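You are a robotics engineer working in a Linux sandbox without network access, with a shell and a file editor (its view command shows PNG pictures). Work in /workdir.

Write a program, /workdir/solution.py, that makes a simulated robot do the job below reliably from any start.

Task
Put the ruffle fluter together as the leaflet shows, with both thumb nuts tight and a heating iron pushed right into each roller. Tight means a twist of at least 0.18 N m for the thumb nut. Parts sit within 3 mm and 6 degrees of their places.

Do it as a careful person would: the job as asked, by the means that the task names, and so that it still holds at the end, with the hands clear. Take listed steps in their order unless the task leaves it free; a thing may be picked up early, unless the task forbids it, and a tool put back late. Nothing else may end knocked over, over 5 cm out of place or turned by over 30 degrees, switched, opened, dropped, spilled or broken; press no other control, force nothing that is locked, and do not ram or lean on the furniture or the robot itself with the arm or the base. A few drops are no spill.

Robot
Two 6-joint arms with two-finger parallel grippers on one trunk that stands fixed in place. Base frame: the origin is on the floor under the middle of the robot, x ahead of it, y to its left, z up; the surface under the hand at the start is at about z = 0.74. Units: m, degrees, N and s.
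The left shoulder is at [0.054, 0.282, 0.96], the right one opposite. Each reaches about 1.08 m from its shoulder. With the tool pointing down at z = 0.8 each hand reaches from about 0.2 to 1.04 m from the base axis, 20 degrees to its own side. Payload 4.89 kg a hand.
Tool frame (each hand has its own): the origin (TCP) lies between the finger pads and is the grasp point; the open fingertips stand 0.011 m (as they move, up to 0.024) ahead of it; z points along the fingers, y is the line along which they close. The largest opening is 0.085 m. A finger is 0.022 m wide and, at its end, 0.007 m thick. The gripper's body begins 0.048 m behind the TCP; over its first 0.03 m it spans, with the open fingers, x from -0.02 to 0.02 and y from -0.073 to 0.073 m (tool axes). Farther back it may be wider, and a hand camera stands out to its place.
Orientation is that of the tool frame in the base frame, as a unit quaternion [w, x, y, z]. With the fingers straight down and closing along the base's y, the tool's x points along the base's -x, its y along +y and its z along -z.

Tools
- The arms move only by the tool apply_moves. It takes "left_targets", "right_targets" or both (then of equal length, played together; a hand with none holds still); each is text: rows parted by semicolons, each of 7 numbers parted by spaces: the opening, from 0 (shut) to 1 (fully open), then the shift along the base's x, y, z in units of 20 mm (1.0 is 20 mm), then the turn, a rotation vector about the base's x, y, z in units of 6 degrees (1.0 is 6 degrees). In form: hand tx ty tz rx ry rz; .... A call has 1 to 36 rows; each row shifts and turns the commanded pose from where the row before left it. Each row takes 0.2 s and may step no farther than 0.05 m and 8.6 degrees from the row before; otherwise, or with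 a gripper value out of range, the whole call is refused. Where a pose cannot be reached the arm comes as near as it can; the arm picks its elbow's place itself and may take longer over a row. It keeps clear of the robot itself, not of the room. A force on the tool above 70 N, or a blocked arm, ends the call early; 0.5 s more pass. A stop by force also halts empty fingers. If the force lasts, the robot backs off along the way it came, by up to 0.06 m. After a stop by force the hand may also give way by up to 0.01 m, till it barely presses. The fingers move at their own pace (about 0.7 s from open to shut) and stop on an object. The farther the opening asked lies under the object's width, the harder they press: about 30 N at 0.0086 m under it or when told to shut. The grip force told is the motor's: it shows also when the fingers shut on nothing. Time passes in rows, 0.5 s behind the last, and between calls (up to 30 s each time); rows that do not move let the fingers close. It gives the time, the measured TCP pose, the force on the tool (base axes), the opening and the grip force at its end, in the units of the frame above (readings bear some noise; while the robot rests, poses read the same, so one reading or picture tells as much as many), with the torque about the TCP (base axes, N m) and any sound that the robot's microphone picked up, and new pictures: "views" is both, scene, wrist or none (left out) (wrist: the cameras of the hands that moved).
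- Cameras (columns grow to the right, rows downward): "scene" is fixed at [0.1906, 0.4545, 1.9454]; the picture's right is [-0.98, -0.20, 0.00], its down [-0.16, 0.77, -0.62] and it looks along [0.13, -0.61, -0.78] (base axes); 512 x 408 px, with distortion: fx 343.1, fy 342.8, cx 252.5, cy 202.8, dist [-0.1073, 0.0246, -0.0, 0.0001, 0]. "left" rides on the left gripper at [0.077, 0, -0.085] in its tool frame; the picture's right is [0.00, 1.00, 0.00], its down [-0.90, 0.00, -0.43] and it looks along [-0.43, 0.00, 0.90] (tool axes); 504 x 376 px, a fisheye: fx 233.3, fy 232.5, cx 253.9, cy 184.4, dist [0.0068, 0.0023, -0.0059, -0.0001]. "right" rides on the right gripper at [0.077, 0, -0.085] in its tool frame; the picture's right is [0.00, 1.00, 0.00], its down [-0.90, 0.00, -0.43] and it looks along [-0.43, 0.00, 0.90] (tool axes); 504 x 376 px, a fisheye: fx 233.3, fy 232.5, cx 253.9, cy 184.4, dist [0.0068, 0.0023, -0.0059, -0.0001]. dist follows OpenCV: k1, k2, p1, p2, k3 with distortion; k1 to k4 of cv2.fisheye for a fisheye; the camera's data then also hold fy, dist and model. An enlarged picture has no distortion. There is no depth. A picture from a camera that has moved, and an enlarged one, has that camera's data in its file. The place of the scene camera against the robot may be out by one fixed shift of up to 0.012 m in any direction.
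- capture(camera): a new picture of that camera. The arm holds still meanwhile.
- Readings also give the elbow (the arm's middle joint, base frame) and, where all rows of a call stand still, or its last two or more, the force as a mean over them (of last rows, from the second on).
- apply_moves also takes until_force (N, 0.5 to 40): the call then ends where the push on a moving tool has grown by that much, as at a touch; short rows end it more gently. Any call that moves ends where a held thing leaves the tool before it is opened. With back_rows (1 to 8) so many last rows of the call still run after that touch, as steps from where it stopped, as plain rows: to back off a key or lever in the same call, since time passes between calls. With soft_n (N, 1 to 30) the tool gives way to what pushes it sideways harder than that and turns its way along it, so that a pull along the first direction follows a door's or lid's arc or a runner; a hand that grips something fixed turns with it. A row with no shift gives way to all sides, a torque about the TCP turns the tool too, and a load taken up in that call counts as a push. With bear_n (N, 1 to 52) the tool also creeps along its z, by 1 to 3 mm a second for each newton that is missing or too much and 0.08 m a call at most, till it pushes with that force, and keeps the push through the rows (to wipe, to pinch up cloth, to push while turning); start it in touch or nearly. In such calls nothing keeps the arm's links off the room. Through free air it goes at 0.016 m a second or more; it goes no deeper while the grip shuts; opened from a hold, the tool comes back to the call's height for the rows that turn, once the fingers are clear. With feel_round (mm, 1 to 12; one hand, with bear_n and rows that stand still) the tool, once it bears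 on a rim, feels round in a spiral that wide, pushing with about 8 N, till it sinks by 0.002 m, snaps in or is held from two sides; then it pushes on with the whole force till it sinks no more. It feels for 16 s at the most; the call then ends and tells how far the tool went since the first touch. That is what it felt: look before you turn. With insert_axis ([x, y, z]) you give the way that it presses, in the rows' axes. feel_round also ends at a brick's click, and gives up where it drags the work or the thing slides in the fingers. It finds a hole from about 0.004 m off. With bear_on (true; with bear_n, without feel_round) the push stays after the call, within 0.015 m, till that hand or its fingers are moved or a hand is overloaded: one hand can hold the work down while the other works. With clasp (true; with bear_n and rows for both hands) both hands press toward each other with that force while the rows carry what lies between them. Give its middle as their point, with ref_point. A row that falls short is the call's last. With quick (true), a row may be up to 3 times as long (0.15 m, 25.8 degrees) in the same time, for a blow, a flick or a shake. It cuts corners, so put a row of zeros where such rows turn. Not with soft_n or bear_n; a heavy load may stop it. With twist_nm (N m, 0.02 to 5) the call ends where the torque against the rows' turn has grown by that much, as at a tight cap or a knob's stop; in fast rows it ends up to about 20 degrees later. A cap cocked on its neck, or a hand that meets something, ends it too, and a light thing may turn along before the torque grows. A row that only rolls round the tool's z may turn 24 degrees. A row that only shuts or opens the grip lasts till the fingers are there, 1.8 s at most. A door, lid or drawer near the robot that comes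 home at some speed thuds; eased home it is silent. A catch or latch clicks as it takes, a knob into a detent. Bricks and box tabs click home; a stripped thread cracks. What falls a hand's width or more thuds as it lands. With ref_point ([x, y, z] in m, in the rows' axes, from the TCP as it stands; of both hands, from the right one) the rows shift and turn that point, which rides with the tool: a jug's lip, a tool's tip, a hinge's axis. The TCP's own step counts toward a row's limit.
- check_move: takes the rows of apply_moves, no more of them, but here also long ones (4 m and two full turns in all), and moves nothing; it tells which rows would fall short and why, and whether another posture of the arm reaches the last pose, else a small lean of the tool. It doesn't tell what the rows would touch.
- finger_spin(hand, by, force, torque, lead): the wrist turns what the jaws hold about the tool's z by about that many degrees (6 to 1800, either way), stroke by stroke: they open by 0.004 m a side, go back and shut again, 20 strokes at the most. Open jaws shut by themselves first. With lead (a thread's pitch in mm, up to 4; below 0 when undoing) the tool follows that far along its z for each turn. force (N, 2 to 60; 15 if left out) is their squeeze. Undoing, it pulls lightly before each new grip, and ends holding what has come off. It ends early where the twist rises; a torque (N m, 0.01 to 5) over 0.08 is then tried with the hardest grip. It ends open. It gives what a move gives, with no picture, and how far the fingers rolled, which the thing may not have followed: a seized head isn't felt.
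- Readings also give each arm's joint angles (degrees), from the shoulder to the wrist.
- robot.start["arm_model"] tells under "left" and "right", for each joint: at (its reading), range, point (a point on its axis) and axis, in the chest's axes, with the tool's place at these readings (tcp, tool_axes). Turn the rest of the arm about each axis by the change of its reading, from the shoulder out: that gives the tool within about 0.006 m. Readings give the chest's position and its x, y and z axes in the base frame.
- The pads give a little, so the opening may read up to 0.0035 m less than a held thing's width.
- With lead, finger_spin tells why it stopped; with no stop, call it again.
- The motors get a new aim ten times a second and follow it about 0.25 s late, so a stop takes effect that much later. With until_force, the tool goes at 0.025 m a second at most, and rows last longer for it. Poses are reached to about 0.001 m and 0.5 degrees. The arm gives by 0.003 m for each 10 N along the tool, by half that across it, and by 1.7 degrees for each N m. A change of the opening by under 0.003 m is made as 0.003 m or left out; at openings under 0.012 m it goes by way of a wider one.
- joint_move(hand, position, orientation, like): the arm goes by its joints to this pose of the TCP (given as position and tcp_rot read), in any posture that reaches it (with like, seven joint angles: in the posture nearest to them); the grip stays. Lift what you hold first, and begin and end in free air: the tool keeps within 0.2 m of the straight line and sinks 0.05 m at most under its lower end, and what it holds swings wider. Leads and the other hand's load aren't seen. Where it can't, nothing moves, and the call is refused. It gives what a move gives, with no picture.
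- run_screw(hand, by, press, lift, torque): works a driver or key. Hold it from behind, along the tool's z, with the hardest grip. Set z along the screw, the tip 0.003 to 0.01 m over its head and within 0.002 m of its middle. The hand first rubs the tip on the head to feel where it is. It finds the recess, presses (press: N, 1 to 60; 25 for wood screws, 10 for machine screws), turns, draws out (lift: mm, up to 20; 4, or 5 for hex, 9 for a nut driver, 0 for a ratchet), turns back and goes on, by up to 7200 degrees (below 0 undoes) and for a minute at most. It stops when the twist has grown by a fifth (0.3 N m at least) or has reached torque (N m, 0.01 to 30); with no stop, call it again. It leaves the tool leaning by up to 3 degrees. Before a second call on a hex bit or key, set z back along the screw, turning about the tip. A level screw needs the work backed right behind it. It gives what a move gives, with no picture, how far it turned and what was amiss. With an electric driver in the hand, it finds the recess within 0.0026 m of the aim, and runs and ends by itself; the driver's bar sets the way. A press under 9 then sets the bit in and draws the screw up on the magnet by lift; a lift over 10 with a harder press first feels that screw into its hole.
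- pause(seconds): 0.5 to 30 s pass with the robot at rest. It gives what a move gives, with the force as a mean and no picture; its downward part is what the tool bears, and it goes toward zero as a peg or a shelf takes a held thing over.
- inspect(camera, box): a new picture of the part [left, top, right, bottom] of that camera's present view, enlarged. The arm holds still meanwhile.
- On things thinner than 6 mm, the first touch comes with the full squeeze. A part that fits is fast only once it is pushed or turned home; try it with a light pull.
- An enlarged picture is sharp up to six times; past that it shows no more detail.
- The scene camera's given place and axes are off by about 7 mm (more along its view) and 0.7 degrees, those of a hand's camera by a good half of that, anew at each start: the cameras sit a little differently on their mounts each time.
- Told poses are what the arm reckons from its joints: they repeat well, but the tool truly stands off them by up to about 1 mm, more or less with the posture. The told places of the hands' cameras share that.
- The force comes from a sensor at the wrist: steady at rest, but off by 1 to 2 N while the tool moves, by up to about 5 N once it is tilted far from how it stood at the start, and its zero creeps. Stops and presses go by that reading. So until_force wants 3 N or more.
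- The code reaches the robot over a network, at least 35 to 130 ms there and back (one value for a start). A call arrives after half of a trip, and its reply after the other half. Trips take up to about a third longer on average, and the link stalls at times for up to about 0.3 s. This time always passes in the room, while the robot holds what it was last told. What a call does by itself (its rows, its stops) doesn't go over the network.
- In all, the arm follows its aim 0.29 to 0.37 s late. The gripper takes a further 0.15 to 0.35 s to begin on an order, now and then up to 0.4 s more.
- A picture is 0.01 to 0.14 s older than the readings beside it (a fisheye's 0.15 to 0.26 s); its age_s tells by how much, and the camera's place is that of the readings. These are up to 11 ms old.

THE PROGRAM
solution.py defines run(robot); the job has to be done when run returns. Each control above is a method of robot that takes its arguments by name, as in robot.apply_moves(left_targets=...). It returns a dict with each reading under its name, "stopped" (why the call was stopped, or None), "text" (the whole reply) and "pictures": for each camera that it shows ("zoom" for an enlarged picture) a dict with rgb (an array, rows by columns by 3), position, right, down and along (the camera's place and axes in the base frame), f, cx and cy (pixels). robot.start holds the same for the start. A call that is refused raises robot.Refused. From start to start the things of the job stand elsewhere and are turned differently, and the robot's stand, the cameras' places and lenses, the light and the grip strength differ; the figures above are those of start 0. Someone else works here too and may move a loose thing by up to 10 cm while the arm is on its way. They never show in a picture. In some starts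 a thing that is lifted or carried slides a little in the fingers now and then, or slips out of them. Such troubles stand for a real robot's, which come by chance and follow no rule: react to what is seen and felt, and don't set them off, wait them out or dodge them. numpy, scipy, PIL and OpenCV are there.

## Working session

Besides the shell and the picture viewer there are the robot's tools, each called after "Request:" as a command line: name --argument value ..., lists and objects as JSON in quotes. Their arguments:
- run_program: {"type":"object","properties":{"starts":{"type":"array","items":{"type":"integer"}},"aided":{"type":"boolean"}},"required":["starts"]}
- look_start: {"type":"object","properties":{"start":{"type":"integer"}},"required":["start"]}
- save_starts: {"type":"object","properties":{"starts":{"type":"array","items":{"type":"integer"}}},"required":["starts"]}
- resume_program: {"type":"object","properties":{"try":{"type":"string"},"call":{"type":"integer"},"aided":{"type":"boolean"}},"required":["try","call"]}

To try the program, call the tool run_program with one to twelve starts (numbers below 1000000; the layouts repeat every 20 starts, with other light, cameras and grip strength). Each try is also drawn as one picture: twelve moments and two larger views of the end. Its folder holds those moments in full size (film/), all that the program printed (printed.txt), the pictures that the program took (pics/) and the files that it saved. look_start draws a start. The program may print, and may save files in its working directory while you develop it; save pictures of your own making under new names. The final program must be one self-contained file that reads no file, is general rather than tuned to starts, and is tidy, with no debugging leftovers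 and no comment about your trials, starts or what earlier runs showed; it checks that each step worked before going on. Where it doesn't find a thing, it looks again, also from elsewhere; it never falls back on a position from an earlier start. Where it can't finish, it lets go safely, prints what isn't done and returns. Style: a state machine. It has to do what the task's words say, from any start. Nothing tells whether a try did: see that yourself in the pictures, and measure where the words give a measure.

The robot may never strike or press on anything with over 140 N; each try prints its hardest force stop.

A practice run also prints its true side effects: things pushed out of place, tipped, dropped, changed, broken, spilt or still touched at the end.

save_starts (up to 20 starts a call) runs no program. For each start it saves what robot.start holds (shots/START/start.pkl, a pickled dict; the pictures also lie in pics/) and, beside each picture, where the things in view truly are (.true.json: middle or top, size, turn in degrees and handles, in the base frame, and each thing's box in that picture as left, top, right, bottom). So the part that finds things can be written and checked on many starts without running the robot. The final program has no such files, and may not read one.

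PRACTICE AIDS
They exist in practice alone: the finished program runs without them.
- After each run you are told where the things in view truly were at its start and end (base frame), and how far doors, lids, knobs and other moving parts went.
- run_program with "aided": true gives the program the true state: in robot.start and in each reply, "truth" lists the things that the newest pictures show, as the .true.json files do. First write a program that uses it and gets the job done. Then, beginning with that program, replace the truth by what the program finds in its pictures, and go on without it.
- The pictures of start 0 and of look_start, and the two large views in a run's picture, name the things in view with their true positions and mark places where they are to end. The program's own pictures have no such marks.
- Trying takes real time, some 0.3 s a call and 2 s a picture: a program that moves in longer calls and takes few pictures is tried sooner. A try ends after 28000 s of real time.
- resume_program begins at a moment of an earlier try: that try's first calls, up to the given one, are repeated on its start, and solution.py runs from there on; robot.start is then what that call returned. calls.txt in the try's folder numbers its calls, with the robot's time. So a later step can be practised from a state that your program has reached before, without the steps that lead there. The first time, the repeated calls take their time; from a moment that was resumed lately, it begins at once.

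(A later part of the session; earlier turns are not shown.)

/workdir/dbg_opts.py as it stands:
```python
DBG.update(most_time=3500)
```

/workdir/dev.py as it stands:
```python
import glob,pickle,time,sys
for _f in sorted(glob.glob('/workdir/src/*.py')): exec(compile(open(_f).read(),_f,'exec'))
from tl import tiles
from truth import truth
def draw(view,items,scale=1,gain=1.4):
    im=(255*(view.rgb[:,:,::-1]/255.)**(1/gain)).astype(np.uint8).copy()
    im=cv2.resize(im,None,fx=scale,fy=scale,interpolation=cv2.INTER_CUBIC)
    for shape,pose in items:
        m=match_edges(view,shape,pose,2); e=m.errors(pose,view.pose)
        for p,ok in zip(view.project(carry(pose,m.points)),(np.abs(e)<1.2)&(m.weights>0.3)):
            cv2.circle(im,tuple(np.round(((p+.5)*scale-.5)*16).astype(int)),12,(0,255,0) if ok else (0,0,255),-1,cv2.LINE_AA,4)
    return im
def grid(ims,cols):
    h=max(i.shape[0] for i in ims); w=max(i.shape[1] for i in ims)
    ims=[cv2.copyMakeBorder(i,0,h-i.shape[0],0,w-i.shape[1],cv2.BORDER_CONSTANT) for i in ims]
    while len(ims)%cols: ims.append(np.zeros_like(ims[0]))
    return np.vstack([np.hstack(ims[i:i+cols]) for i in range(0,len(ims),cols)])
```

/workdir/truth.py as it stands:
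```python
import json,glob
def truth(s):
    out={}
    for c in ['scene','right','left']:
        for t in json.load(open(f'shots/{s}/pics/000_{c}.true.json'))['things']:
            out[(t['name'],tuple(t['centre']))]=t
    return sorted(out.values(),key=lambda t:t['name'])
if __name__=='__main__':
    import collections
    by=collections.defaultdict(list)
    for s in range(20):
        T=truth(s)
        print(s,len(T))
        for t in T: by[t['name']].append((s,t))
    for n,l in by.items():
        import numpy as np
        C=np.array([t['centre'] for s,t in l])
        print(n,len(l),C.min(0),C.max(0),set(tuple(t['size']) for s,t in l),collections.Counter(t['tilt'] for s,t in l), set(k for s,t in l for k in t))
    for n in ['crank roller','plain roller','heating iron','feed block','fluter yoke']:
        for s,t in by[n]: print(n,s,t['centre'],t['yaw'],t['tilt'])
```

```bash
cd /workdir && cat src/h_job.py dbg.py lg.sh sv.py
```

```text
# ---------------------------------------------------------------- the job

SQUEEZE = 9 * MM        # how far under a part's width the fingers are driven
TIGHT = 0.28            # N m, for a thumb nut
PITCH = 1.0             # mm, of the studs
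MOST_MOVES = 16         # moves and setbacks for one step


class State(enum.Enum):
    SURVEY = enum.auto()
    SEEK = enum.auto()
    CHOOSE = enum.auto()
    PICK = enum.auto()
    CARRY = enum.auto()
    LINE_UP = enum.auto()
    INSERT = enum.auto()
    CENTRE = enum.auto()
    TIGHTEN = enum.auto()
    LET_GO = enum.auto()
    CHECK = enum.auto()
    RECOVER = enum.auto()
    FINISH = enum.auto()
    END = enum.auto()


class Job:
    """The state machine. Each state is a method of its name, which gives the next state."""

    def __init__(self, robot):
        self.robot, self.scene = robot, Scene()
        self.hands = Hands(robot, self.scene)
        self.surveyor, self.planner = Surveyor(self.hands), Planner(self.hands)
        self.plan = None
        self.grasp = None       # the pose of the held part in the tool's axes
        self.fluter = None      # the pose of the frame as the working hand last saw it
        self.lost = None        # a part that is no longer where it was last known
        self.driven = None      # the name of the step whose part the hand has just driven home
        self.moves = self.tries = 0

    def run(self):
        state = State.SURVEY
        while state is not State.END:
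            try:
                state = getattr(self, state.name.lower())()
            except (Trouble, self.robot.Refused) as trouble:
                print(f"{state.name}: {trouble}")
                self.moves += 1
                state = (State.END if state is State.FINISH
                         else State.FINISH if self.moves > MOST_MOVES + 3 else State.RECOVER)
        undone = [step.name for step in self.scene.undone]
        print("Not done: " + ", ".join(undone) if undone else "The fluter is put together.")

    # ---- what the states share

    @property
    def arm(self):
        return self.plan.arm

    @property
    def load(self):
        return [(self.plan.thing.kind.shape, self.grasp)]

    @property
    def way_in(self):
        return self.fluter[:3, :3] @ self.plan.goal.way_in

    @property
    def held_pose(self):
        """The held part's pose in the fluter's axes."""
        return inverse(self.fluter) @ self.arm.pose @ self.grasp

    @property
    def actual_grip(self):
        return replace(self.plan.grip, tool=inverse(self.grasp))

    def holding(self):
        return self.grasp is not None and -4.5 * MM < self.arm.opening - self.plan.grip.width < 2 * MM

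    def tool_for(self, before):
        """The tool pose that puts the held part that far before its goal."""
        return self.fluter @ self.plan.goal.before(before) @ inverse(self.grasp)

    def short_of_goal(self):
        return self.plan.goal.short_by(self.held_pose)

    def frame_in(self, view):
        """The frame's pose as that picture shows it; the hand's own errors drop out against it."""
        known, hiders = self.scene.frame.pose, view.hiders
        view.hiders = [body for body in hiders if body[0] is not FRAME.shape]
        fit = best_fit([view], FRAME.shape, [known], (1.5, 1.5, 0, 0, 0, 0), tries=1)
        view.hiders = hiders
        return fit.pose if fit.share > 0.5 and gap(fit.pose, known)[0] < 3 * MM else known

    def seen_on_way(self, view):
        """Measures how far the part has got on the way to its goal. Gives whether it shows there."""
        thing, goal = self.plan.thing, self.plan.goal
        self.fluter = self.frame_in(view)
        starts = [self.fluter @ goal.before(distance) @ spin for distance in np.arange(-2 * MM, goal.lead_in, 2 * MM)
                  for spin in (all_round(X) if thing.kind is CRANK else [np.eye(4)])]
        fit = best_fit([view], thing.kind.shape, starts, (*(1 + 2 * abs(goal.way_in)), 3, 3, 3),
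                       axes=self.fluter[:3, :3], tries=4)
        if fit.share > 0.45:
            pose = inverse(self.fluter) @ fit.pose
            if goal.is_under_way(pose):
                pose[:3, 3] = goal.before(goal.short_by(pose))[:3, 3]
            thing.pose = self.scene.frame.pose @ pose
        return fit.share > 0.45

    def see_held(self):
        """Measures how the part lies in the fingers. Gives the picture."""
        arm, plan, kind = self.arm, self.plan, self.plan.thing.kind
        arm.rest()
        if not self.holding():
            raise Trouble(f"the {kind.name} has slipped out")
        held = Thing(kind, arm.pose @ self.grasp)
        view = self.hands.look(arm, held.middle, max(kind.shape.radius + 8 * MM, 40 * MM))
        axes, pads = arm.pose[:3, :3], carry(arm.pose, (0, 0, 0.015))
        leeway = (3, 0.5, 3, 1, 5, 1)
        fit = best_fit([view], kind.shape, [held.pose], leeway, axes=axes)
        if fit.share < 0.6:
            starts = [moved(swung(held.pose, pads, axes[:, 1], angle), axes @ (x * MM, 0, z * MM))
                      for angle in range(-30, 31, 5) for x in range(-8, 9, 2) for z in range(-4, 13, 2)]
            fit = best([fit, best_fit([view], kind.shape, starts, leeway, axes=axes, tries=6)])
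        # One picture tells little of depth, so a small shift across the pads is not believed at first.
        across = (carry(fit.pose, kind.shape.middle) - held.middle) @ axes[:, 0]
        if abs(across) < 1.6 * MM and self.tries % 2 == 0:
            fit = best_fit([view], kind.shape, [moved(fit.pose, -across * axes[:, 0])], (0, *leeway[1:]), axes=axes)
        if fit.share < 0.35:
            raise Trouble(f"the {kind.name} does not show in the fingers")
        self.grasp = inverse(arm.pose) @ fit.pose
        distance, angle = gap(self.actual_grip.tool, plan.grip.tool)
        if distance > 5 * MM or angle > 6:
            cost, plan.stand_off = self.planner.putting(arm, plan.thing, self.actual_grip, plan.goal)
            if np.isinf(cost):
                raise Trouble(f"the {kind.name} has slid too far in the fingers")
        view.hiders.append((kind.shape, fit.pose))
        return view

    def lay_down(self):
        """Lays the held part on a free spot, or else on what is under it."""
        arm, plan = self.arm, self.plan
        rest = self.moves <= MOST_MOVES + 1 and self.planner.rest_for_held(arm, plan.thing, self.actual_grip)
        if rest:
            plan.goal = rest
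            self.hands.travel(arm, self.tool_for(rest.lead_in), self.load)
        arm.feel(at_height(arm.pose, self.scene.level), 5)

    def release(self, back):
        """Opens the fingers and draws them off in that direction."""
        arm, plan = self.arm, self.plan
        plan.thing.pose, self.grasp = arm.pose @ self.grasp, None
        arm.set_opening(max(arm.opening, plan.grip.width + LET_GO))
        arm.go(moved(arm.pose, back * 0.03), step=0.015)

    # ---- the states

    def survey(self):
        self.surveyor.survey()
        return State.CHOOSE

    def seek(self):
        lost, self.lost = self.lost, None
        self.surveyor.seek(lost.kind, lost.middle)
        return State.SURVEY if self.scene.lacks(lost.kind) else State.CHOOSE

    def choose(self):
        """Ticks off the present step if its part is home, or else plans the next move towards it."""
        scene, self.plan = self.scene, None
        if not scene.undone:
            return State.FINISH
        step = scene.undone[0]
        for thing in scene.on_the_way(step):
            home = any(variant.is_home(scene.in_fluter(thing)) for variant in step.variants())
            if home and (step.may_slide or self.driven == step.name):
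                scene.loose.remove(thing)
                scene.fitted[step] = Thing(step.kind, scene.frame.pose @ step.place)
                self.moves = 0
                return State.CHOOSE
        if self.moves >= MOST_MOVES:
            return State.FINISH
        self.moves += 1
        self.plan, self.driven = self.planner.next_move(step), None
        return State.PICK

    def pick(self):
        arm, thing, grip = self.arm, self.plan.thing, self.plan.grip
        shape, known = thing.kind.shape, thing.pose
        under_way = self.plan.goal.is_under_way(self.scene.in_fluter(thing))
        arm.asked = min(self.plan.opening, FULL_OPENING)
        self.hands.travel(arm, known @ grip.tool @ shift(z=-HOVER))
        view = self.hands.look(arm, thing.middle, shape.radius + 12 * MM, without=thing)
        self.fluter, self.tries = self.scene.frame.pose, 0
        if under_way:
            self.seen_on_way(view)
        else:
            fit = best_fit([view], shape, [known], FLAT, 6 * MM)
            if fit.share < 0.45:
                raise Trouble(f"the {thing.kind.name} is not where it was seen")
            thing.pose = fit.pose
        distance, angle = gap(known, thing.pose)
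        if distance > 4 * MM or angle > 7 and thing.kind is not NUT:
            return State.CHOOSE
        pose = self.fluter @ self.scene.in_fluter(thing)
        tool = pose @ grip.tool
        arm.go(tool @ shift(z=-0.8 * HOVER), step=0.01)
        if arm.feel(tool, 6):
            arm.go(tool @ shift(z=-HOVER), step=0.01)
            raise Trouble(f"the fingers met something on their way to the {thing.kind.name}")
        arm.trim(tool)
        arm.set_opening(grip.width - SQUEEZE)
        self.grasp = inverse(arm.pose) @ pose
        self.grasp = moved(self.grasp, (inverse(grip.tool) - self.grasp)[:3, 3] * Y)
        self.scene.loose.remove(thing)
        if not self.holding():
            raise Trouble(f"the fingers did not shut on the {thing.kind.name}")
        if under_way:
            return State.INSERT
        arm.go(moved(arm.pose, 0.03 * Z), step=0.01)
        return State.CARRY

    def carry(self):
        self.see_held()
        self.hands.travel(self.arm, self.tool_for(self.plan.goal.lead_in + 4 * MM), self.load)
        return State.LINE_UP

    def line_up(self):
        self.fluter = self.frame_in(self.see_held())
        self.arm.trim(self.tool_for(self.plan.goal.lead_in))
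        return State.INSERT

    def insert(self):
        arm, goal, stand_off = self.arm, self.plan.goal, self.plan.stand_off
        enough = 10 * MM if goal.screwed else stand_off + (6 if goal.may_slide else 2.5) * MM
        aim = self.tool_for(stand_off or -6 * MM)
        arm.feel(aim, 8)
        if self.holding() and self.short_of_goal() > enough and not goal.may_slide:
            arm.wriggle(self.way_in)
        if not self.holding():
            raise Trouble(f"the {goal.kind.name} has slipped out")
        if self.short_of_goal() < enough:
            return State.TIGHTEN if goal.screwed else State.CENTRE if goal.centred else State.LET_GO
        self.tries += 1
        arm.go(moved(arm.pose, (self.short_of_goal() - goal.lead_in - 2 * MM) * self.way_in), step=0.01)
        if self.tries > 3:
            raise Trouble(f"the {goal.kind.name} does not go in")
        return State.LINE_UP

    def centre(self):
        """Feels for both ends of a roller's play and leaves it midway, so that the next bearings pass its barrel."""
        arm, along = self.arm, self.fluter[:3, 0]
        start, ends = moved(arm.pose, 0.5 * MM * Z), []
        for side in (1, -1):
            arm.move(moved(start, side * 6 * MM * along), step=0.6 * MM, until_force=4)
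            ends.append((arm.pose - start)[:3, 3] @ along)
        arm.trim(moved(start, np.mean(ends) * along), 0.25 * MM)
        return State.LET_GO

    def tighten(self):
        """Takes the nut anew, square to its stud, and spins it down until the twist is reached."""
        arm, plan = self.arm, self.plan
        short = self.short_of_goal()
        arm.set_opening(plan.grip.width + LET_GO)
        self.grasp = inverse(plan.grip.tool)
        arm.trim(self.tool_for(short))
        if not any(arm.spin(TIGHT, PITCH) for _ in range(5)):
            raise Trouble("the thumb nut does not get tight")
        return State.LET_GO

    def let_go(self):
        self.scene.loose.append(self.plan.thing)
        self.driven = self.plan.goal.name
        self.release(-self.way_in)
        return State.CHECK

    def check(self):
        """Measures where the part has come to rest. A bearing that stays up sits on the barrel of a
        roller, which then has to be centred again."""
        scene, goal, thing = self.scene, self.plan.goal, self.plan.thing
        thing.pose = scene.frame.pose @ goal.place
        views = self.hands.looks_at(thing, 0.2, 0.025, [self.way_in])
        if not any(self.seen_on_way(view) for view in itertools.islice(views, 3)):
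            raise Trouble(f"the {thing.kind.name} is not to be seen in its place")
        rollers = [step for step in scene.fitted if step.centred]
        if rollers and goal.may_slide and thing.kind is not BUFFER and goal.short_by(scene.in_fluter(thing)) > 8 * MM:
            scene.loose.append(scene.fitted.pop(rollers[-1]))
        return State.CHOOSE

    def recover(self):
        """Frees the hand, and notes where the part that it was after has to be sought."""
        if self.grasp is not None:
            self.arm.rest()
            under_way = self.plan.goal.is_under_way(self.held_pose)
            if self.holding() and not under_way:
                self.lay_down()
            self.release(-self.way_in if under_way else Z)
        if self.plan:
            self.lost, self.plan = self.plan.thing, None
            if self.lost in self.scene.loose:
                self.scene.loose.remove(self.lost)
        return State.FINISH if self.moves >= MOST_MOVES else State.SEEK if self.lost else State.SURVEY

    def finish(self):
        for arm in self.hands.arms:
            self.hands.park(arm)
        return State.END


def run(robot):
    Job(robot).run()
# ---- development harness (not part of the final program)
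import pickle, time, os
DBG = dict(stop_after=None, resume=None)
exec(open('/workdir/dbg_opts.py').read())
class Spy:
    def __init__(s, robot): s.robot, s.calls, s.clock = robot, 0, 0
    def __getattr__(s, k):
        f = getattr(s.robot, k)
        if not callable(f) or k == 'Refused': return f
        def call(**a):
            r = f(**a); s.calls += 1
            if 'clock' in r: s.clock = r['clock']
            if 'left_force' in r: s.last = r
            if 'truth' in r and r['truth']: s.truth = r['truth']
            if r.get('stopped') or k == 'finger_spin':
                side = a.get('hand') or ('left' if 'left_targets' in a else 'right')
                log('   stop', s.calls, side, r[side + '_position'], r.get('stopped'), (r['fingers rolled'], r['strokes']) if k == 'finger_spin' else '')
            return r
        return call
LOG = []
def log(*a):
    with open('log.txt', 'a') as f: f.write(' '.join(str(x) for x in a) + '\n')
def r1(v, k=1): return np.round(np.asarray(v, float), k).tolist()
def show(p): v = untwist(p); return r1(np.r_[v[:3] / MM, np.degrees(v[3:])])
SHAPES = {id(k.shape): k.name for k in (FRAME, RACK, HALF, DOUBLE, BUFFER, CRANK, PLAIN, YOKE, NUT, FEED, IRON)}
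def name_of(shape):
    return SHAPES.get(id(shape)) or next(('gripper', o) for o in range(88) if gripper_shape(o, False) is shape)
_look = Arm.look
VIEWS = []
def look(self, point, radius):
    v = _look(self, point, radius); v.n = len(VIEWS); v.call = self.robot.calls; v.fits = []; v.state = STATE[0]; v.side = self.side; v.tool = self.pose
    VIEWS.append(v); return v
Arm.look = look
_fits_from = fits_from
def fits_from(views, shape, starts, *a, **k):
    fits = _fits_from(views, shape, starts, *a, **k); fit = best(fits)
    for v in views:
        if hasattr(v, 'fits'): v.fits.append((name_of(shape), fit.pose, fit.share, starts[0], [(name_of(s), p) for s, p in v.hiders]))
    if STATE[0] not in ('survey', 'seek'): log('   fit', views[0].n, name_of(shape), 'share', round(fit.share, 2), 'merit', round(fit.merit), 'vs start', r1(k.get('axes', np.eye(3)).T @ (carry(fit.pose, shape.middle) - carry(starts[0], shape.middle)) / MM), r1(k.get('axes', np.eye(3)).T @ np.degrees(untwist(fit.pose @ inverse(starts[0]))[3:])))
    return fits
SAVED = [0]
def flush(final=False):
    os.makedirs('views', exist_ok=True)
    for v in VIEWS[SAVED[0]:]:
        pickle.dump(dict(jpg=cv2.imencode('.png', v.rgb.astype(np.uint8))[1] if DBG.get('png') else cv2.imencode('.jpg', v.rgb.astype(np.uint8), [1, 97, cv2.IMWRITE_JPEG_SAMPLING_FACTOR, cv2.IMWRITE_JPEG_SAMPLING_FACTOR_444])[1], told=v.told, f=v.f, centre=v.centre, mount=v.sight.mount, offset=v.sight.offset, colour=v.sight.table_colour,
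                         fits=v.fits, state=v.state, side=v.side, tool=v.tool, gripper=name_of(v.gripper[0]), call=v.call), open(f'views/{v.n:03d}.pkl', 'wb'))
    for k in range(SAVED[0], len(VIEWS)): VIEWS[k] = None
    SAVED[0] = len(VIEWS)
STATE = ['']
def snapshot(job):
    sc = job.scene
    th = lambda t: t and (t.kind.name, t.pose, t.quality)
    return dict(frame=th(sc.frame), rack=th(sc.rack), loose=[th(t) for t in sc.loose], fitted={s.name: th(t) for s, t in sc.fitted.items()},
                ground=sc.ground and sc.ground.__dict__, workplace=sc.workplace, sights=[(a.sight.mount, a.sight.table_colour, a.told_camera, a.asked) for a in job.hands.arms], offsets=[a.sight.offset for a in job.hands.arms], driven=job.driven, rounds=job.surveyor.rounds)
def restore(job, d):
    K = {k.name: k for k in (FRAME, RACK, HALF, DOUBLE, BUFFER, CRANK, PLAIN, YOKE, NUT, FEED, IRON)}
    th = lambda t: t and Thing(K[t[0]], t[1], t[2]); sc = job.scene
    sc.frame, sc.rack, sc.loose = th(d['frame']), th(d['rack']), [th(t) for t in d['loose']]
    sc.fitted = {s: th(d['fitted'][s.name]) for s in sc.steps if s.name in d['fitted']}
    sc.ground = Ground.__new__(Ground); sc.ground.__dict__.update(d['ground']); sc.workplace = d['workplace']
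    for a, (m, c, t, asked) in zip(job.hands.arms, d['sights']): a.sight.mount, a.sight.table_colour, a.told_camera, a.asked = m, c, t, asked
    job.surveyor.rounds = d['rounds']; job.driven = d.get('driven')
    for a, o in zip(job.hands.arms, d.get('offsets', ())): a.sight.offset = o
def wrap(name):
    f = getattr(Job, name)
    def g(self):
        STATE[0] = name; t0 = time.process_time(); spy = self.robot
        if name == 'survey' and DBG['resume']:
            restore(self, pickle.load(open(DBG['resume'], 'rb'))); DBG['resume'] = None
            if not DBG.get('resume_survey'): return State.CHOOSE
        if name == 'choose':
            os.makedirs('snap', exist_ok=True); pickle.dump(snapshot(self), open(f'snap/{spy.calls}.pkl', 'wb'))
            if spy.clock > DBG.get('most_time', 1500) or DBG['stop_after'] is not None and len(self.scene.fitted) >= DBG['stop_after']: return State.FINISH
        log(name.upper(), 'call', spy.calls, 'view', len(VIEWS), 't', getattr(spy, 'clock', 0), self.scene.undone[0].name if name == 'choose' and self.scene.undone else '')
        try:
            return f(self)
        except Exception as e:
            log('   !!!', type(e).__name__, e); raise
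        finally:
            p, sc = self.plan, self.scene
            if name == 'seek':
                for t in sc.loose[-1:]: log('   last loose', t.kind.name, r1(t.middle, 4), 'up', r1(t.pose[2, :3], 2), 'q', round(t.quality, 2))
            if name == 'survey' and sc.frame:
                for a in self.hands.arms: log('   mount', a.side, show(a.sight.mount), r1(a.sight.offset / MM))
                for t in [sc.frame, sc.rack, *sc.loose]: t and log('   ', t.kind.name, r1(t.middle, 4), 'yaw', round(heading(t.pose[:3, 0]), 1), 'up', r1(t.pose[2, :3], 2), 'q', round(t.quality, 2))
            if name == 'choose' and p:
                log('   plan', p.arm.side, p.thing.kind.name, r1(p.thing.middle, 3), '->', p.goal.name, 'tilts', round(angle_between(-Z, (p.thing.pose @ p.grip.tool)[:3, 2])), round(angle_between(-Z, (p.goal.place @ p.grip.tool)[:3, 2])),
                    'grip', r1(p.grip.tool[:3, 3] / MM), r1(p.grip.tool[:3, 0], 2), 'open', r1(p.opening / MM), 'standoff', r1(p.stand_off / MM), 'cost', r1(p.cost), 'goalcost', r1(p.goal.cost), 'cpu', r1(time.process_time() - t0))
            if name in ('pick', 'carry', 'line_up') and self.grasp is not None:
                log('   opening', r1(p.arm.opening / MM), 'grasp vs nominal (tool axes)', r1((carry(self.grasp, p.thing.kind.shape.middle) - carry(inverse(p.grip.tool), p.thing.kind.shape.middle)) / MM), show(self.grasp @ p.grip.tool)[3:])
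            flush()
    setattr(Job, name, g)
for _s in State:
    if _s is not State.END: wrap(_s.name.lower())
_centre = Arm.trim
def trim(self, pose, within=0.4 * MM):
    _centre(self, pose, within)
    if STATE[0] == 'centre': log('   trim miss', r1((self.pose - pose)[:3, 3] / MM, 2), 'y', r1(self.pose[1, 3] / MM))
Arm.trim = trim
_short = Job.short_of_goal
def short(self):
    p = self.plan; now = inverse(self.fluter) @ p.arm.pose @ self.grasp
    log('   at', r1((now - p.goal.place)[:3, 3] / MM), show(now @ inverse(p.goal.place))[3:], 'force', r1(self.robot.last[p.arm.side + '_force'])); return _short(self)
Job.short_of_goal = short
def run(robot):
    t0 = time.time(); spy = Spy(robot)
    if DBG['resume']:
        first = pickle.load(open(DBG.get('start') or os.path.dirname(DBG['resume']) + '/../start.pkl', 'rb'))
        spy.start = {**first, **robot.start, 'pictures': first['pictures']}
    pickle.dump(spy.start, open('start.pkl', 'wb'))
    job = Job(spy); job.run()
    print('calls', spy.calls, 'views', len(VIEWS), 'clock', spy.clock, 'real', round(time.time() - t0))
#!/bin/bash
# lg.sh RUN : compact log
grep -v "^PICK\|^CARRY\|^LINE_UP\|^INSERT\|^LET_GO\|^CHECK" $(ls -d /workdir/runs/*$1 | tail -1)/log.txt | sed 's/vs start//; s/grasp vs nominal (tool axes)/G/; s/; the commanded pose.*//; s/the force on the tool changed by as much as was asked/touch/; s/, / /g; s/-0\.0\b/0/g; s/\b0\.0\b/0/g'
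# show saved views with their fits: sv.py RUN n n n ... [-s scale] [-c cols] [-g]
from dev import *
K={k.name:k for k in(FRAME,RACK,HALF,DOUBLE,BUFFER,CRANK,PLAIN,YOKE,NUT,FEED,IRON)}
def shape_of(n): return K[n].shape if isinstance(n,str) else gripper_shape(n[1],False)
def rundir(r): return r if '/' in r else sorted(glob.glob(f'/workdir/runs/*{r}'))[-1]
def load_view(run,n):
    d=pickle.load(open(f'{rundir(run)}/views/{n:03d}.pkl','rb'))
    pic=dict(rgb=cv2.imdecode(d['jpg'],1),right=d['told'][:3,0],down=d['told'][:3,1],along=d['told'][:3,2],position=d['told'][:3,3],f=d['f'],cx=d['centre'][0],cy=d['centre'][1])
    v=View(pic,Sight(d['mount'],d.get('offset',np.zeros(3)),d['colour'])); v.gripper=(shape_of(d['gripper']),d['tool']); v.hiders=[v.gripper]; v.d=d; return v
def picture(run,n,scale=1,grip=False,plain=False):
    v=load_view(run,n); d=v.d; im=draw(v,[],scale)
    fits=[] if plain else d['fits'] if d['state'] not in('survey','seek') else sorted(d['fits'],key=lambda f:-f[2])[:12]
    last={}
    for f in fits: last[(f[0],*np.round(f[1][:2,3]/.03))]=max(f,last.get((f[0],*np.round(f[1][:2,3]/.03)),f),key=lambda f:f[2])
    for name,pose,share,start,hiders in last.values():
        v.hiders=[(shape_of(a),b) for a,b in hiders]
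        o=draw(v,[(shape_of(name),pose)],scale); m=(o!=draw(v,[],scale)).any(2); im[m]=o[m]
    if grip:
        for c in v.gripper[0].corners:
            m=v.silhouette([(type('S',(),dict(corners=[c])),v.gripper[1])])
            for k in cv2.findContours(cv2.resize(m,None,fx=scale,fy=scale,interpolation=cv2.INTER_NEAREST),cv2.RETR_EXTERNAL,cv2.CHAIN_APPROX_SIMPLE)[0]: cv2.polylines(im,[k],True,(255,200,0),1)
    cv2.putText(im,f"{n} {d['state']} "+' '.join(f'{f[2]:.2f}' for f in last.values())[:30],(4,16),0,.55,(255,255,255),2); return im
def scene_of(run,snap=None):
    d=pickle.load(open(f'{rundir(run)}/snap/{snap}.pkl' if snap else sorted(glob.glob(f'{rundir(run)}/snap/*.pkl'),key=lambda f:int(f.split('/')[-1][:-4]))[0],'rb'))
    th=lambda t:t and Thing(K[t[0]],t[1],t[2]); sc=Scene()
    sc.frame,sc.rack,sc.loose=th(d['frame']),th(d['rack']),[th(t) for t in d['loose']]
    sc.fitted={s:th(d['fitted'][s.name]) for s in sc.steps if s.name in d['fitted']}
    sc.ground=Ground.__new__(Ground); sc.ground.__dict__.update(d['ground']); sc.workplace=d['workplace']; return sc
class NoHands:
    def __init__(s,scene): s.scene=scene
if __name__=='__main__':
    import argparse; ap=argparse.ArgumentParser(); ap.add_argument('run'); ap.add_argument('n',nargs='+'); ap.add_argument('-s',type=float,default=1); ap.add_argument('-c',type=int,default=3); ap.add_argument('-g',action='store_true'); ap.add_argument('-p',action='store_true'); a=ap.parse_args()
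    ns=[(r,k) for x in a.n for r,y in [x.split(':') if ':' in x else (a.run,x)] for k in (range(int(y.split('-')[0]),int(y.split('-')[-1])+1))]
    im=grid([picture(r,n,max(1,int(a.s)),a.g,a.p) for r,n in ns],min(a.c,len(ns)))
    cv2.imwrite('v/a.png',im if a.s>=1 else cv2.resize(im,None,fx=a.s,fy=a.s,interpolation=cv2.INTER_AREA))
```

```bash
cd /workdir && cat dev.py ed.py build.py; ./lg.sh 022_start24 | head -30; cat runs/022_start24/printed.txt | head -30; python3 sv.py 022_start24 12-17 -s 0.8
```

```text
import glob,pickle,time,sys
for _f in sorted(glob.glob('/workdir/src/*.py')): exec(compile(open(_f).read(),_f,'exec'))
from tl import tiles
from truth import truth
def draw(view,items,scale=1,gain=1.4):
    im=(255*(view.rgb[:,:,::-1]/255.)**(1/gain)).astype(np.uint8).copy()
    im=cv2.resize(im,None,fx=scale,fy=scale,interpolation=cv2.INTER_CUBIC)
    for shape,pose in items:
        m=match_edges(view,shape,pose,2); e=m.errors(pose,view.pose)
        for p,ok in zip(view.project(carry(pose,m.points)),(np.abs(e)<1.2)&(m.weights>0.3)):
            cv2.circle(im,tuple(np.round(((p+.5)*scale-.5)*16).astype(int)),12,(0,255,0) if ok else (0,0,255),-1,cv2.LINE_AA,4)
    return im
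def grid(ims,cols):
    h=max(i.shape[0] for i in ims); w=max(i.shape[1] for i in ims)
    ims=[cv2.copyMakeBorder(i,0,h-i.shape[0],0,w-i.shape[1],cv2.BORDER_CONSTANT) for i in ims]
    while len(ims)%cols: ims.append(np.zeros_like(ims[0]))
    return np.vstack([np.hstack(ims[i:i+cols]) for i in range(0,len(ims),cols)])
def sub(p,a,b):
    p='/workdir/'+p; s=open(p).read(); assert s.count(a)==1,(p,a,s.count(a)); open(p,'w').write(s.replace(a,b))
def between(p,a,b,new):
    p='/workdir/'+p; s=open(p).read(); i=s.index(a); j=s.index(b,i); open(p,'w').write(s[:i]+new+s[j:])
import sys,glob
def build(extra=None,out='/workdir/solution.py',only=None):
    fs=sorted(glob.glob('/workdir/src/*.py'))
    s=''.join(open(f).read() for f in fs if only is None or f.split('/')[-1][0] in only)
    if extra: s+='\n\n'+open(extra).read()
    open(out,'w').write(s.rstrip('\n')+'\n')
if __name__=='__main__':
    build(sys.argv[1] if len(sys.argv)>1 else None,only=sys.argv[2] if len(sys.argv)>2 else None)
SURVEY call 0 view 0 t 0 
   !!! Trouble there is no place to look from
RECOVER call 57 view 18 t 97.4 
SURVEY call 57 view 18 t 97.4 
   !!! Trouble there is no place to look from
RECOVER call 113 view 36 t 191.1 
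SURVEY call 113 view 36 t 191.1 
   !!! Trouble there is no place to look from
RECOVER call 169 view 54 t 293.5 
SURVEY call 169 view 54 t 293.5 
   !!! Trouble there is no place to look from
RECOVER call 225 view 72 t 389.4 
SURVEY call 225 view 72 t 389.4 
   !!! Trouble there is no place to look from
RECOVER call 281 view 90 t 483.1 
SURVEY call 281 view 90 t 483.1 
   !!! Trouble there is no place to look from
RECOVER call 337 view 108 t 583.9 
SURVEY call 337 view 108 t 583.9 
   !!! Trouble there is no place to look from
RECOVER call 393 view 126 t 678.8 
SURVEY call 393 view 126 t 678.8 
   !!! Trouble there is no place to look from
RECOVER call 449 view 144 t 773.7 
SURVEY call 449 view 144 t 773.7 
   !!! Trouble there is no place to look from
RECOVER call 505 view 162 t 874.2 
SURVEY call 505 view 162 t 874.2 
   !!! Trouble there is no place to look from
RECOVER call 561 view 180 t 970.1 
SURVEY: there is no place to look from
SURVEY: there is no place to look from
SURVEY: there is no place to look from
SURVEY: there is no place to look from
SURVEY: there is no place to look from
SURVEY: there is no place to look from
SURVEY: there is no place to look from
SURVEY: there is no place to look from
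SURVEY: there is no place to look from
SURVEY: there is no place to look from
SURVEY: there is no place to look from
SURVEY: there is no place to look from
SURVEY: there is no place to look from
SURVEY: there is no place to look from
SURVEY: there is no place to look from
SURVEY: there is no place to look from
Not done: left lower half bearing, right lower half bearing, crank roller, left double bearing, right double bearing, plain roller, left upper half bearing, right upper half bearing, left rubber buffer, right rubber buffer, yoke, left thumb nut, right thumb nut, feed block, lower heating iron, upper heating iron
calls 898 views 288 clock 1558.8 real 1288
```

View /workdir/v/a.png

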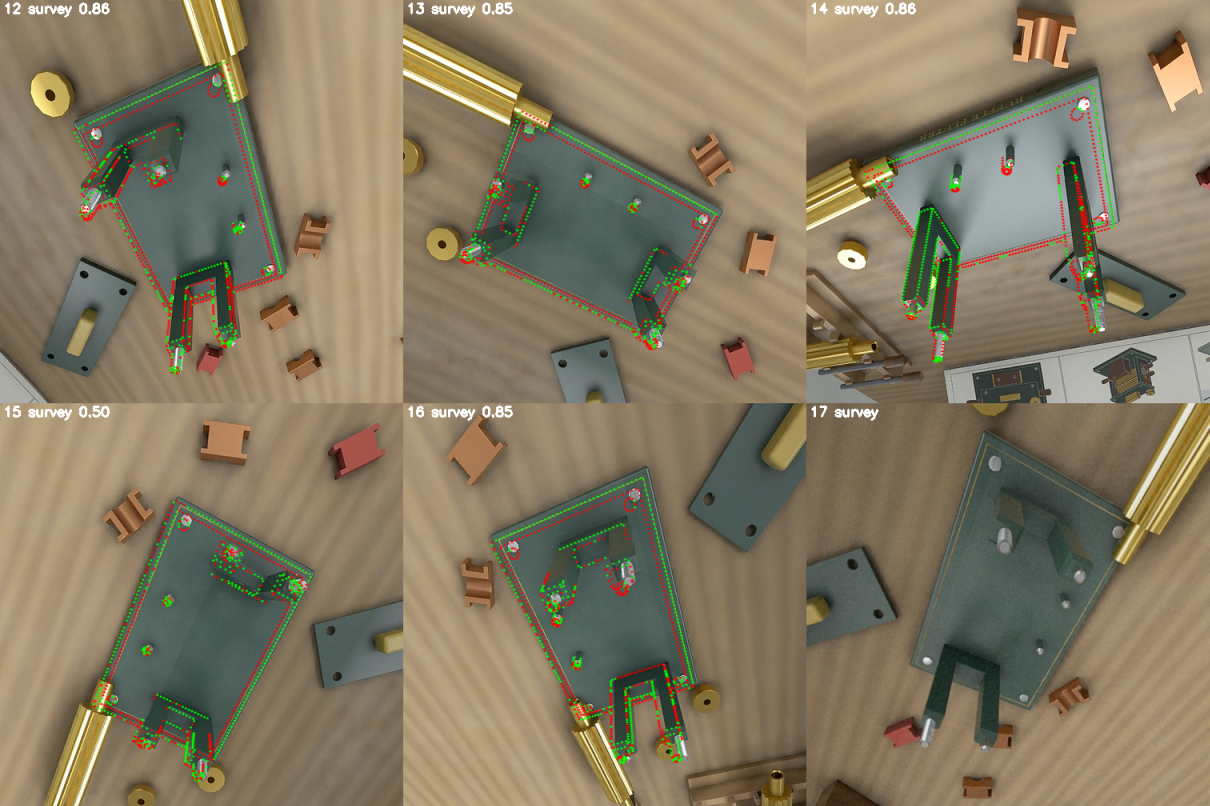

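```bash
cd /workdir && ./lg.sh 022_start29 | sed -n '1,400p' | cut -c1-200 | awk '/!!!/{c++} c>=1' | head -60; grep -n "CHOOSE" runs/022_start29/log.txt | tail -20
```

```text
   !!! Trouble the right hand was stopped: stopped in row 8 (right hand): the held thing left the tool
   opening 9.2 G [0 1.0 -1.0] [-0.4 1.1 -0.4]
RECOVER call 278 view 57 t 541.5 
SEEK call 281 view 57 t 545.7 
   last loose half bearing [0.65 0.14 0.7505] up [1.0 0 0.01] q 0.86
CHOOSE call 296 view 62 t 582.0 left upper half bearing
   plan left half bearing [0.673 0.155 0.748] -> free spot tilts 45 45 grip [16.4 0 -8.4] [0.71 0 0.71] open 43.9 standoff 2.0 cost 14.2 goalcost 0 cpu 3.8
   fit 62 half bearing share 0.79 merit 80  [2.6 5.5 0] [0 0 0.2]
CHOOSE call 300 view 63 t 604.7 left upper half bearing
   plan right half bearing [0.676 0.16 0.748] -> free spot tilts 0 0 grip [0 0 -10.7] [-1.0 0 0] open 43.9 standoff 2.0 cost 5.0 goalcost 0 cpu 4.6
   fit 63 half bearing share 0.93 merit 117  [-0.5 -0.1 0] [0 0 -0.3]
   opening 32.0 G [-0.1 0 0.1] [0.3 0 0.1]
   fit 64 half bearing share 0.93 merit 108  [-0.1 0.8 0.4] [0 -0.8 -0.4]
   fit 64 half bearing share 0.93 merit 109  [0 0 -0.1] [-0.1 0 -0.1]
   opening 32.0 G [-0.1 0.8 0.3] [0.1 -0.8 -0.5]
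   fit 65 half bearing share 0.88 merit 97  [0.2 -1.4 0.4] [0 1.7 0]
   fit 65 half bearing share 0.88 merit 95  [0 -0.1 0.2] [0.2 -0.1 0.2]
   fit 65 frame share 0 merit 0  [0 0 0] [0 0 0]
   opening 32.0 G [-0.1 -0.7 1.0] [0.3 0.8 -0.3]
   at [0.2 0 1.7] [-0.1 0 -0.3] force [-0.1 0.4 -1.2]
   at [0.2 0 1.7] [-0.1 0 -0.3] force [-0.1 0.4 -1.2]
   fit 66 frame share 0 merit 0  [0 0 0] [0 0 0]
   fit 66 half bearing share 0.87 merit 126  [-0.2 1.3 2.5] [-0.3 0.1 0.5]
CHOOSE call 325 view 67 t 654.7 left upper half bearing
   plan right half bearing [0.575 0.195 0.749] -> left upper half bearing tilts 0 0 grip [0 0 -11.6] [0 1.0 0] open 30.8 standoff 16.0 cost 6.9 goalcost 0 cpu 3.3
   fit 67 half bearing share 0.96 merit 137  [1.3 -0.1 0] [0 0 -0.2]
   opening 18.8 G [-0.8 -0.1 0.8] [0.4 -0.3 0.2]
   fit 68 half bearing share 0.95 merit 121  [-0.5 0.4 1.2] [0.1 0.8 0]
   fit 68 half bearing share 0.93 merit 114  [0 0 -0.5] [0 -0.8 -0.1]
   opening 18.8 G [-0.8 0.4 1.5] [0.4 -0.4 0.1]
   fit 69 half bearing share 0.94 merit 112  [-1.5 0.6 -0.1] [-0.1 0 0]
   fit 69 half bearing share 0.72 merit 57  [0 0.2 -1.6] [-0.1 1.1 0.1]
   fit 69 frame share 0.85 merit 74  [0.1 0.1 0] [0 0 0]
   opening 18.8 G [-0.8 1.2 -0.2] [0.2 0.8 0.2]
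   at [-0.3 -0.6 15.9] [0 0.1 0.2] force [-0.9 0.7 -0.2]
   at [-0.3 -0.6 15.9] [0 0.1 0.2] force [-0.9 0.7 -0.2]
   fit 70 frame share 0.83 merit 149  [0.2 -0.2 0] [0 0 0]
   fit 70 half bearing share 0.87 merit 103  [0 0.5 1.8] [0 0.4 0.4]
CHOOSE call 351 view 71 t 695.6 left upper half bearing
CHOOSE call 351 view 71 t 695.6 right upper half bearing
   !!! Trouble the half bearing cannot be taken where it lies
RECOVER call 351 view 71 t 695.6 
SURVEY call 351 view 71 t 695.6 
   mount right [1.9 -1.2 4.1 -0.1 0 0.1] [0.2 -0.3 1.2]
   mount left [4.2 -1.4 -4.2 -0.1 0.5 0.1] [-0.2 0.3 -1.2]
    frame [0.6881 0.0307 0.8053] yaw -90.0 up [0 0 1.0] q 1.0
    rack [0.776 -0.2002 0.761] yaw -67.5 up [0 0 1.0] q 1.0
    yoke [0.8037 0.2201 0.7536] yaw 164.5 up [0 0 1.0] q 0.94
    feed block [0.5755 -0.0228 0.7673] yaw 103.6 up [0 0 1.0] q 0.85
    heating iron [0.8476 -0.155 0.7749] yaw -67.4 up [0 0 1.0] q 0.72
    heating iron [0.806 -0.1722 0.7751] yaw -67.4 up [0 0 1.0] q 0.73
    thumb nut [0.8242 0.0059 0.7481] yaw -0.1 up [0 0 1.0] q 0.86
    thumb nut [0.8656 0.1083 0.7482] yaw 0 up [0 0 1.0] q 0.85
    half bearing [0.65 0.1401 0.7501] yaw -38.9 up [1.0 0 0.01] q 0.9
    rubber buffer [0.4844 0.4013 0.7475] yaw -90.6 up [0 0 1.0] q 0.93
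    rubber buffer [0.5037 0.045 0.7475] yaw -4.2 up [0 0 1.0] q 0.78
CHOOSE call 407 view 89 t 819.2 right upper half bearing
   !!! Trouble the half bearing cannot be taken where it lies
RECOVER call 407 view 89 t 819.2 
SURVEY call 407 view 89 t 819.2 
101:CHOOSE call 179 view 43 t 363.6 crank roller
102:CHOOSE call 179 view 43 t 363.6 left double bearing
123:CHOOSE call 205 view 47 t 413.2 left double bearing
124:CHOOSE call 205 view 47 t 413.2 right double bearing
145:CHOOSE call 231 view 51 t 455.8 right double bearing
146:CHOOSE call 231 view 51 t 455.8 plain roller
171:CHOOSE call 264 view 55 t 514.0 plain roller
172:CHOOSE call 264 view 55 t 514.0 left upper half bearing
186:CHOOSE call 296 view 62 t 582.0 left upper half bearing
190:CHOOSE call 300 view 63 t 604.7 left upper half bearing
211:CHOOSE call 325 view 67 t 654.7 left upper half bearing
232:CHOOSE call 351 view 71 t 695.6 left upper half bearing
233:CHOOSE call 351 view 71 t 695.6 right upper half bearing
250:CHOOSE call 407 view 89 t 819.2 right upper half bearing
267:CHOOSE call 496 view 118 t 1048.5 right upper half bearing
284:CHOOSE call 552 view 136 t 1179.4 right upper half bearing
301:CHOOSE call 608 view 154 t 1312.4 right upper half bearing
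318:CHOOSE call 670 view 174 t 1468.5 right upper half bearing
335:CHOOSE call 732 view 194 t 1615.5 right upper half bearing
352:CHOOSE call 788 view 212 t 1748.3 right upper half bearing
```

```bash
cd /workdir && for s in 32 36; do ./lg.sh 022_start$s | cut -c1-200 | grep -B9 -A14 "slid too far"; echo ------; done
```

```text
   fit 93 heating iron share 0.56 merit 12  [23.0 -0.4 29.8] [0.2 30.3 0.7]
   fit 93 frame share 0.68 merit 71  [0.7 -0.3 0] [0 0 0]
   opening 13.6 G [3.2 -0.2 0.1] [0.3 2.0 0]
   stop 518 left [0.7011 0.2248 0.8395] stopped in row 4 (left hand): touch
   at [-99.4 0.6 -0.7] [0.3 -0.4 0] force [-1.4 1.8 0.1]
   at [-95.4 2.2 1.3] [0.4 0.3 -0.2] force [-2.8 10.6 0.2]
   at [-95.4 2.2 1.3] [0.4 0.3 -0.2] force [-2.8 10.6 0.2]
   fit 94 heating iron share 0.53 merit 6  [0.3 -0.8 -0.6] [0.3 -1.2 0.5]
   fit 94 heating iron share 0.69 merit 29  [27.2 -0.1 30.7] [0 35.7 -0.1]
   !!! Trouble the heating iron has slid too far in the fingers
   opening 14.0 G [11.2 -0.3 1.3] [0.2 7.6 -0.1]
RECOVER call 522 view 95 t 1339.7 
   stop 524 left [0.4607 -0.0149 0.767] stopped in row 9 (left hand): touch
SEEK call 526 view 95 t 1358.2 
   last loose heating iron [0.5029 0.0273 0.7464] up [-0.03 0 1.0] q 0.75
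CHOOSE call 541 view 100 t 1387.7 upper heating iron
   plan left heating iron [0.503 0.027 0.746] -> upper heating iron tilts 28 30 grip [-26.3 0 19.6] [-0.87 0 -0.5] open 25.6 standoff 0 cost 8.5 goalcost 0 cpu 0.6
   fit 100 heating iron share 0.78 merit 95  [-1.5 -1.1 0] [0 0 -0.1]
   opening 14.0 G [-0.4 -0.1 -0.1] [0.4 -0.2 0]
   fit 101 heating iron share 0.93 merit 95  [-2.1 -0.5 1.8] [0.3 0 0.6]
   opening 14.0 G [-2.5 -0.6 1.7] [0.7 -0.1 0.6]
   fit 102 heating iron share 0.75 merit 58  [0.6 -0.2 0.2] [-0.1 -0.2 -0.2]
   fit 102 heating iron share 0.76 merit 59  [0 0 0.6] [0 -0.1 0]
   fit 102 frame share 0.54 merit 11  [0.5 0.5 0] [0 0 0]
------
   fit 108 heating iron share 0.66 merit 26  [2.6 0.2 -1.3] [-0.1 1.1 -0.2]
   fit 108 frame share 0.71 merit 105  [0.5 -1.2 0] [0 0 0]
   opening 14.1 G [5.5 0.4 3.7] [-0.3 4.8 0.3]
   stop 612 right [0.7346 0.1747 0.834] stopped in row 5 (right hand): touch
   at [-98.6 -0.6 0.8] [0.1 0.5 0.3] force [-0.9 3.8 -0.8]
   at [-97.1 -0.2 2.3] [0.9 0.3 0.4] force [-0.6 11.9 -1.6]
   at [-97.1 -0.2 2.3] [0.9 0.3 0.4] force [-0.6 11.9 -1.6]
   fit 109 heating iron share 0.59 merit 15  [1.0 0 -1.3] [0 0 0]
   fit 109 heating iron share 0.69 merit 31  [24.5 -0.1 25.0] [-0.1 30.4 -0.2]
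   !!! Trouble the heating iron has slid too far in the fingers
   opening 14.1 G [8.5 0.3 -0.2] [-0.4 5.3 0.1]
RECOVER call 616 view 110 t 1468.3 
   stop 618 right [0.542 -0.2007 0.7657] stopped in row 9 (right hand): touch
SEEK call 620 view 110 t 1484.2 
   last loose heating iron [0.6018 -0.2009 0.7463] up [-0.03 0.01 1.0] q 0.81
CHOOSE call 635 view 115 t 1510.9 upper heating iron
   plan left heating iron [0.602 -0.201 0.746] -> upper heating iron tilts 28 30 grip [-26.3 0 19.6] [-0.87 0 -0.5] open 25.6 standoff 0 cost 7.9 goalcost 0 cpu 0.6
   fit 115 heating iron share 0.93 merit 147  [-0.5 0.2 0] [0 0 0.2]
   opening 14.1 G [0.3 -0.2 0] [0.1 -0.3 0.2]
   fit 116 heating iron share 0.83 merit 85  [-0.9 -0.1 1.1] [0.1 -0.2 0.2]
   fit 116 heating iron share 0.82 merit 75  [0 0 0] [0 1.0 0]
   stop 650 left [0.5887 -0.1088 0.9504] stopped in row 9 (left hand): the held thing left the tool
   !!! Trouble the left hand was stopped: stopped in row 9 (left hand): the held thing left the tool
   opening 5.1 G [0.3 -0.2 1.1] [0.2 0.4 0.5]
------
```

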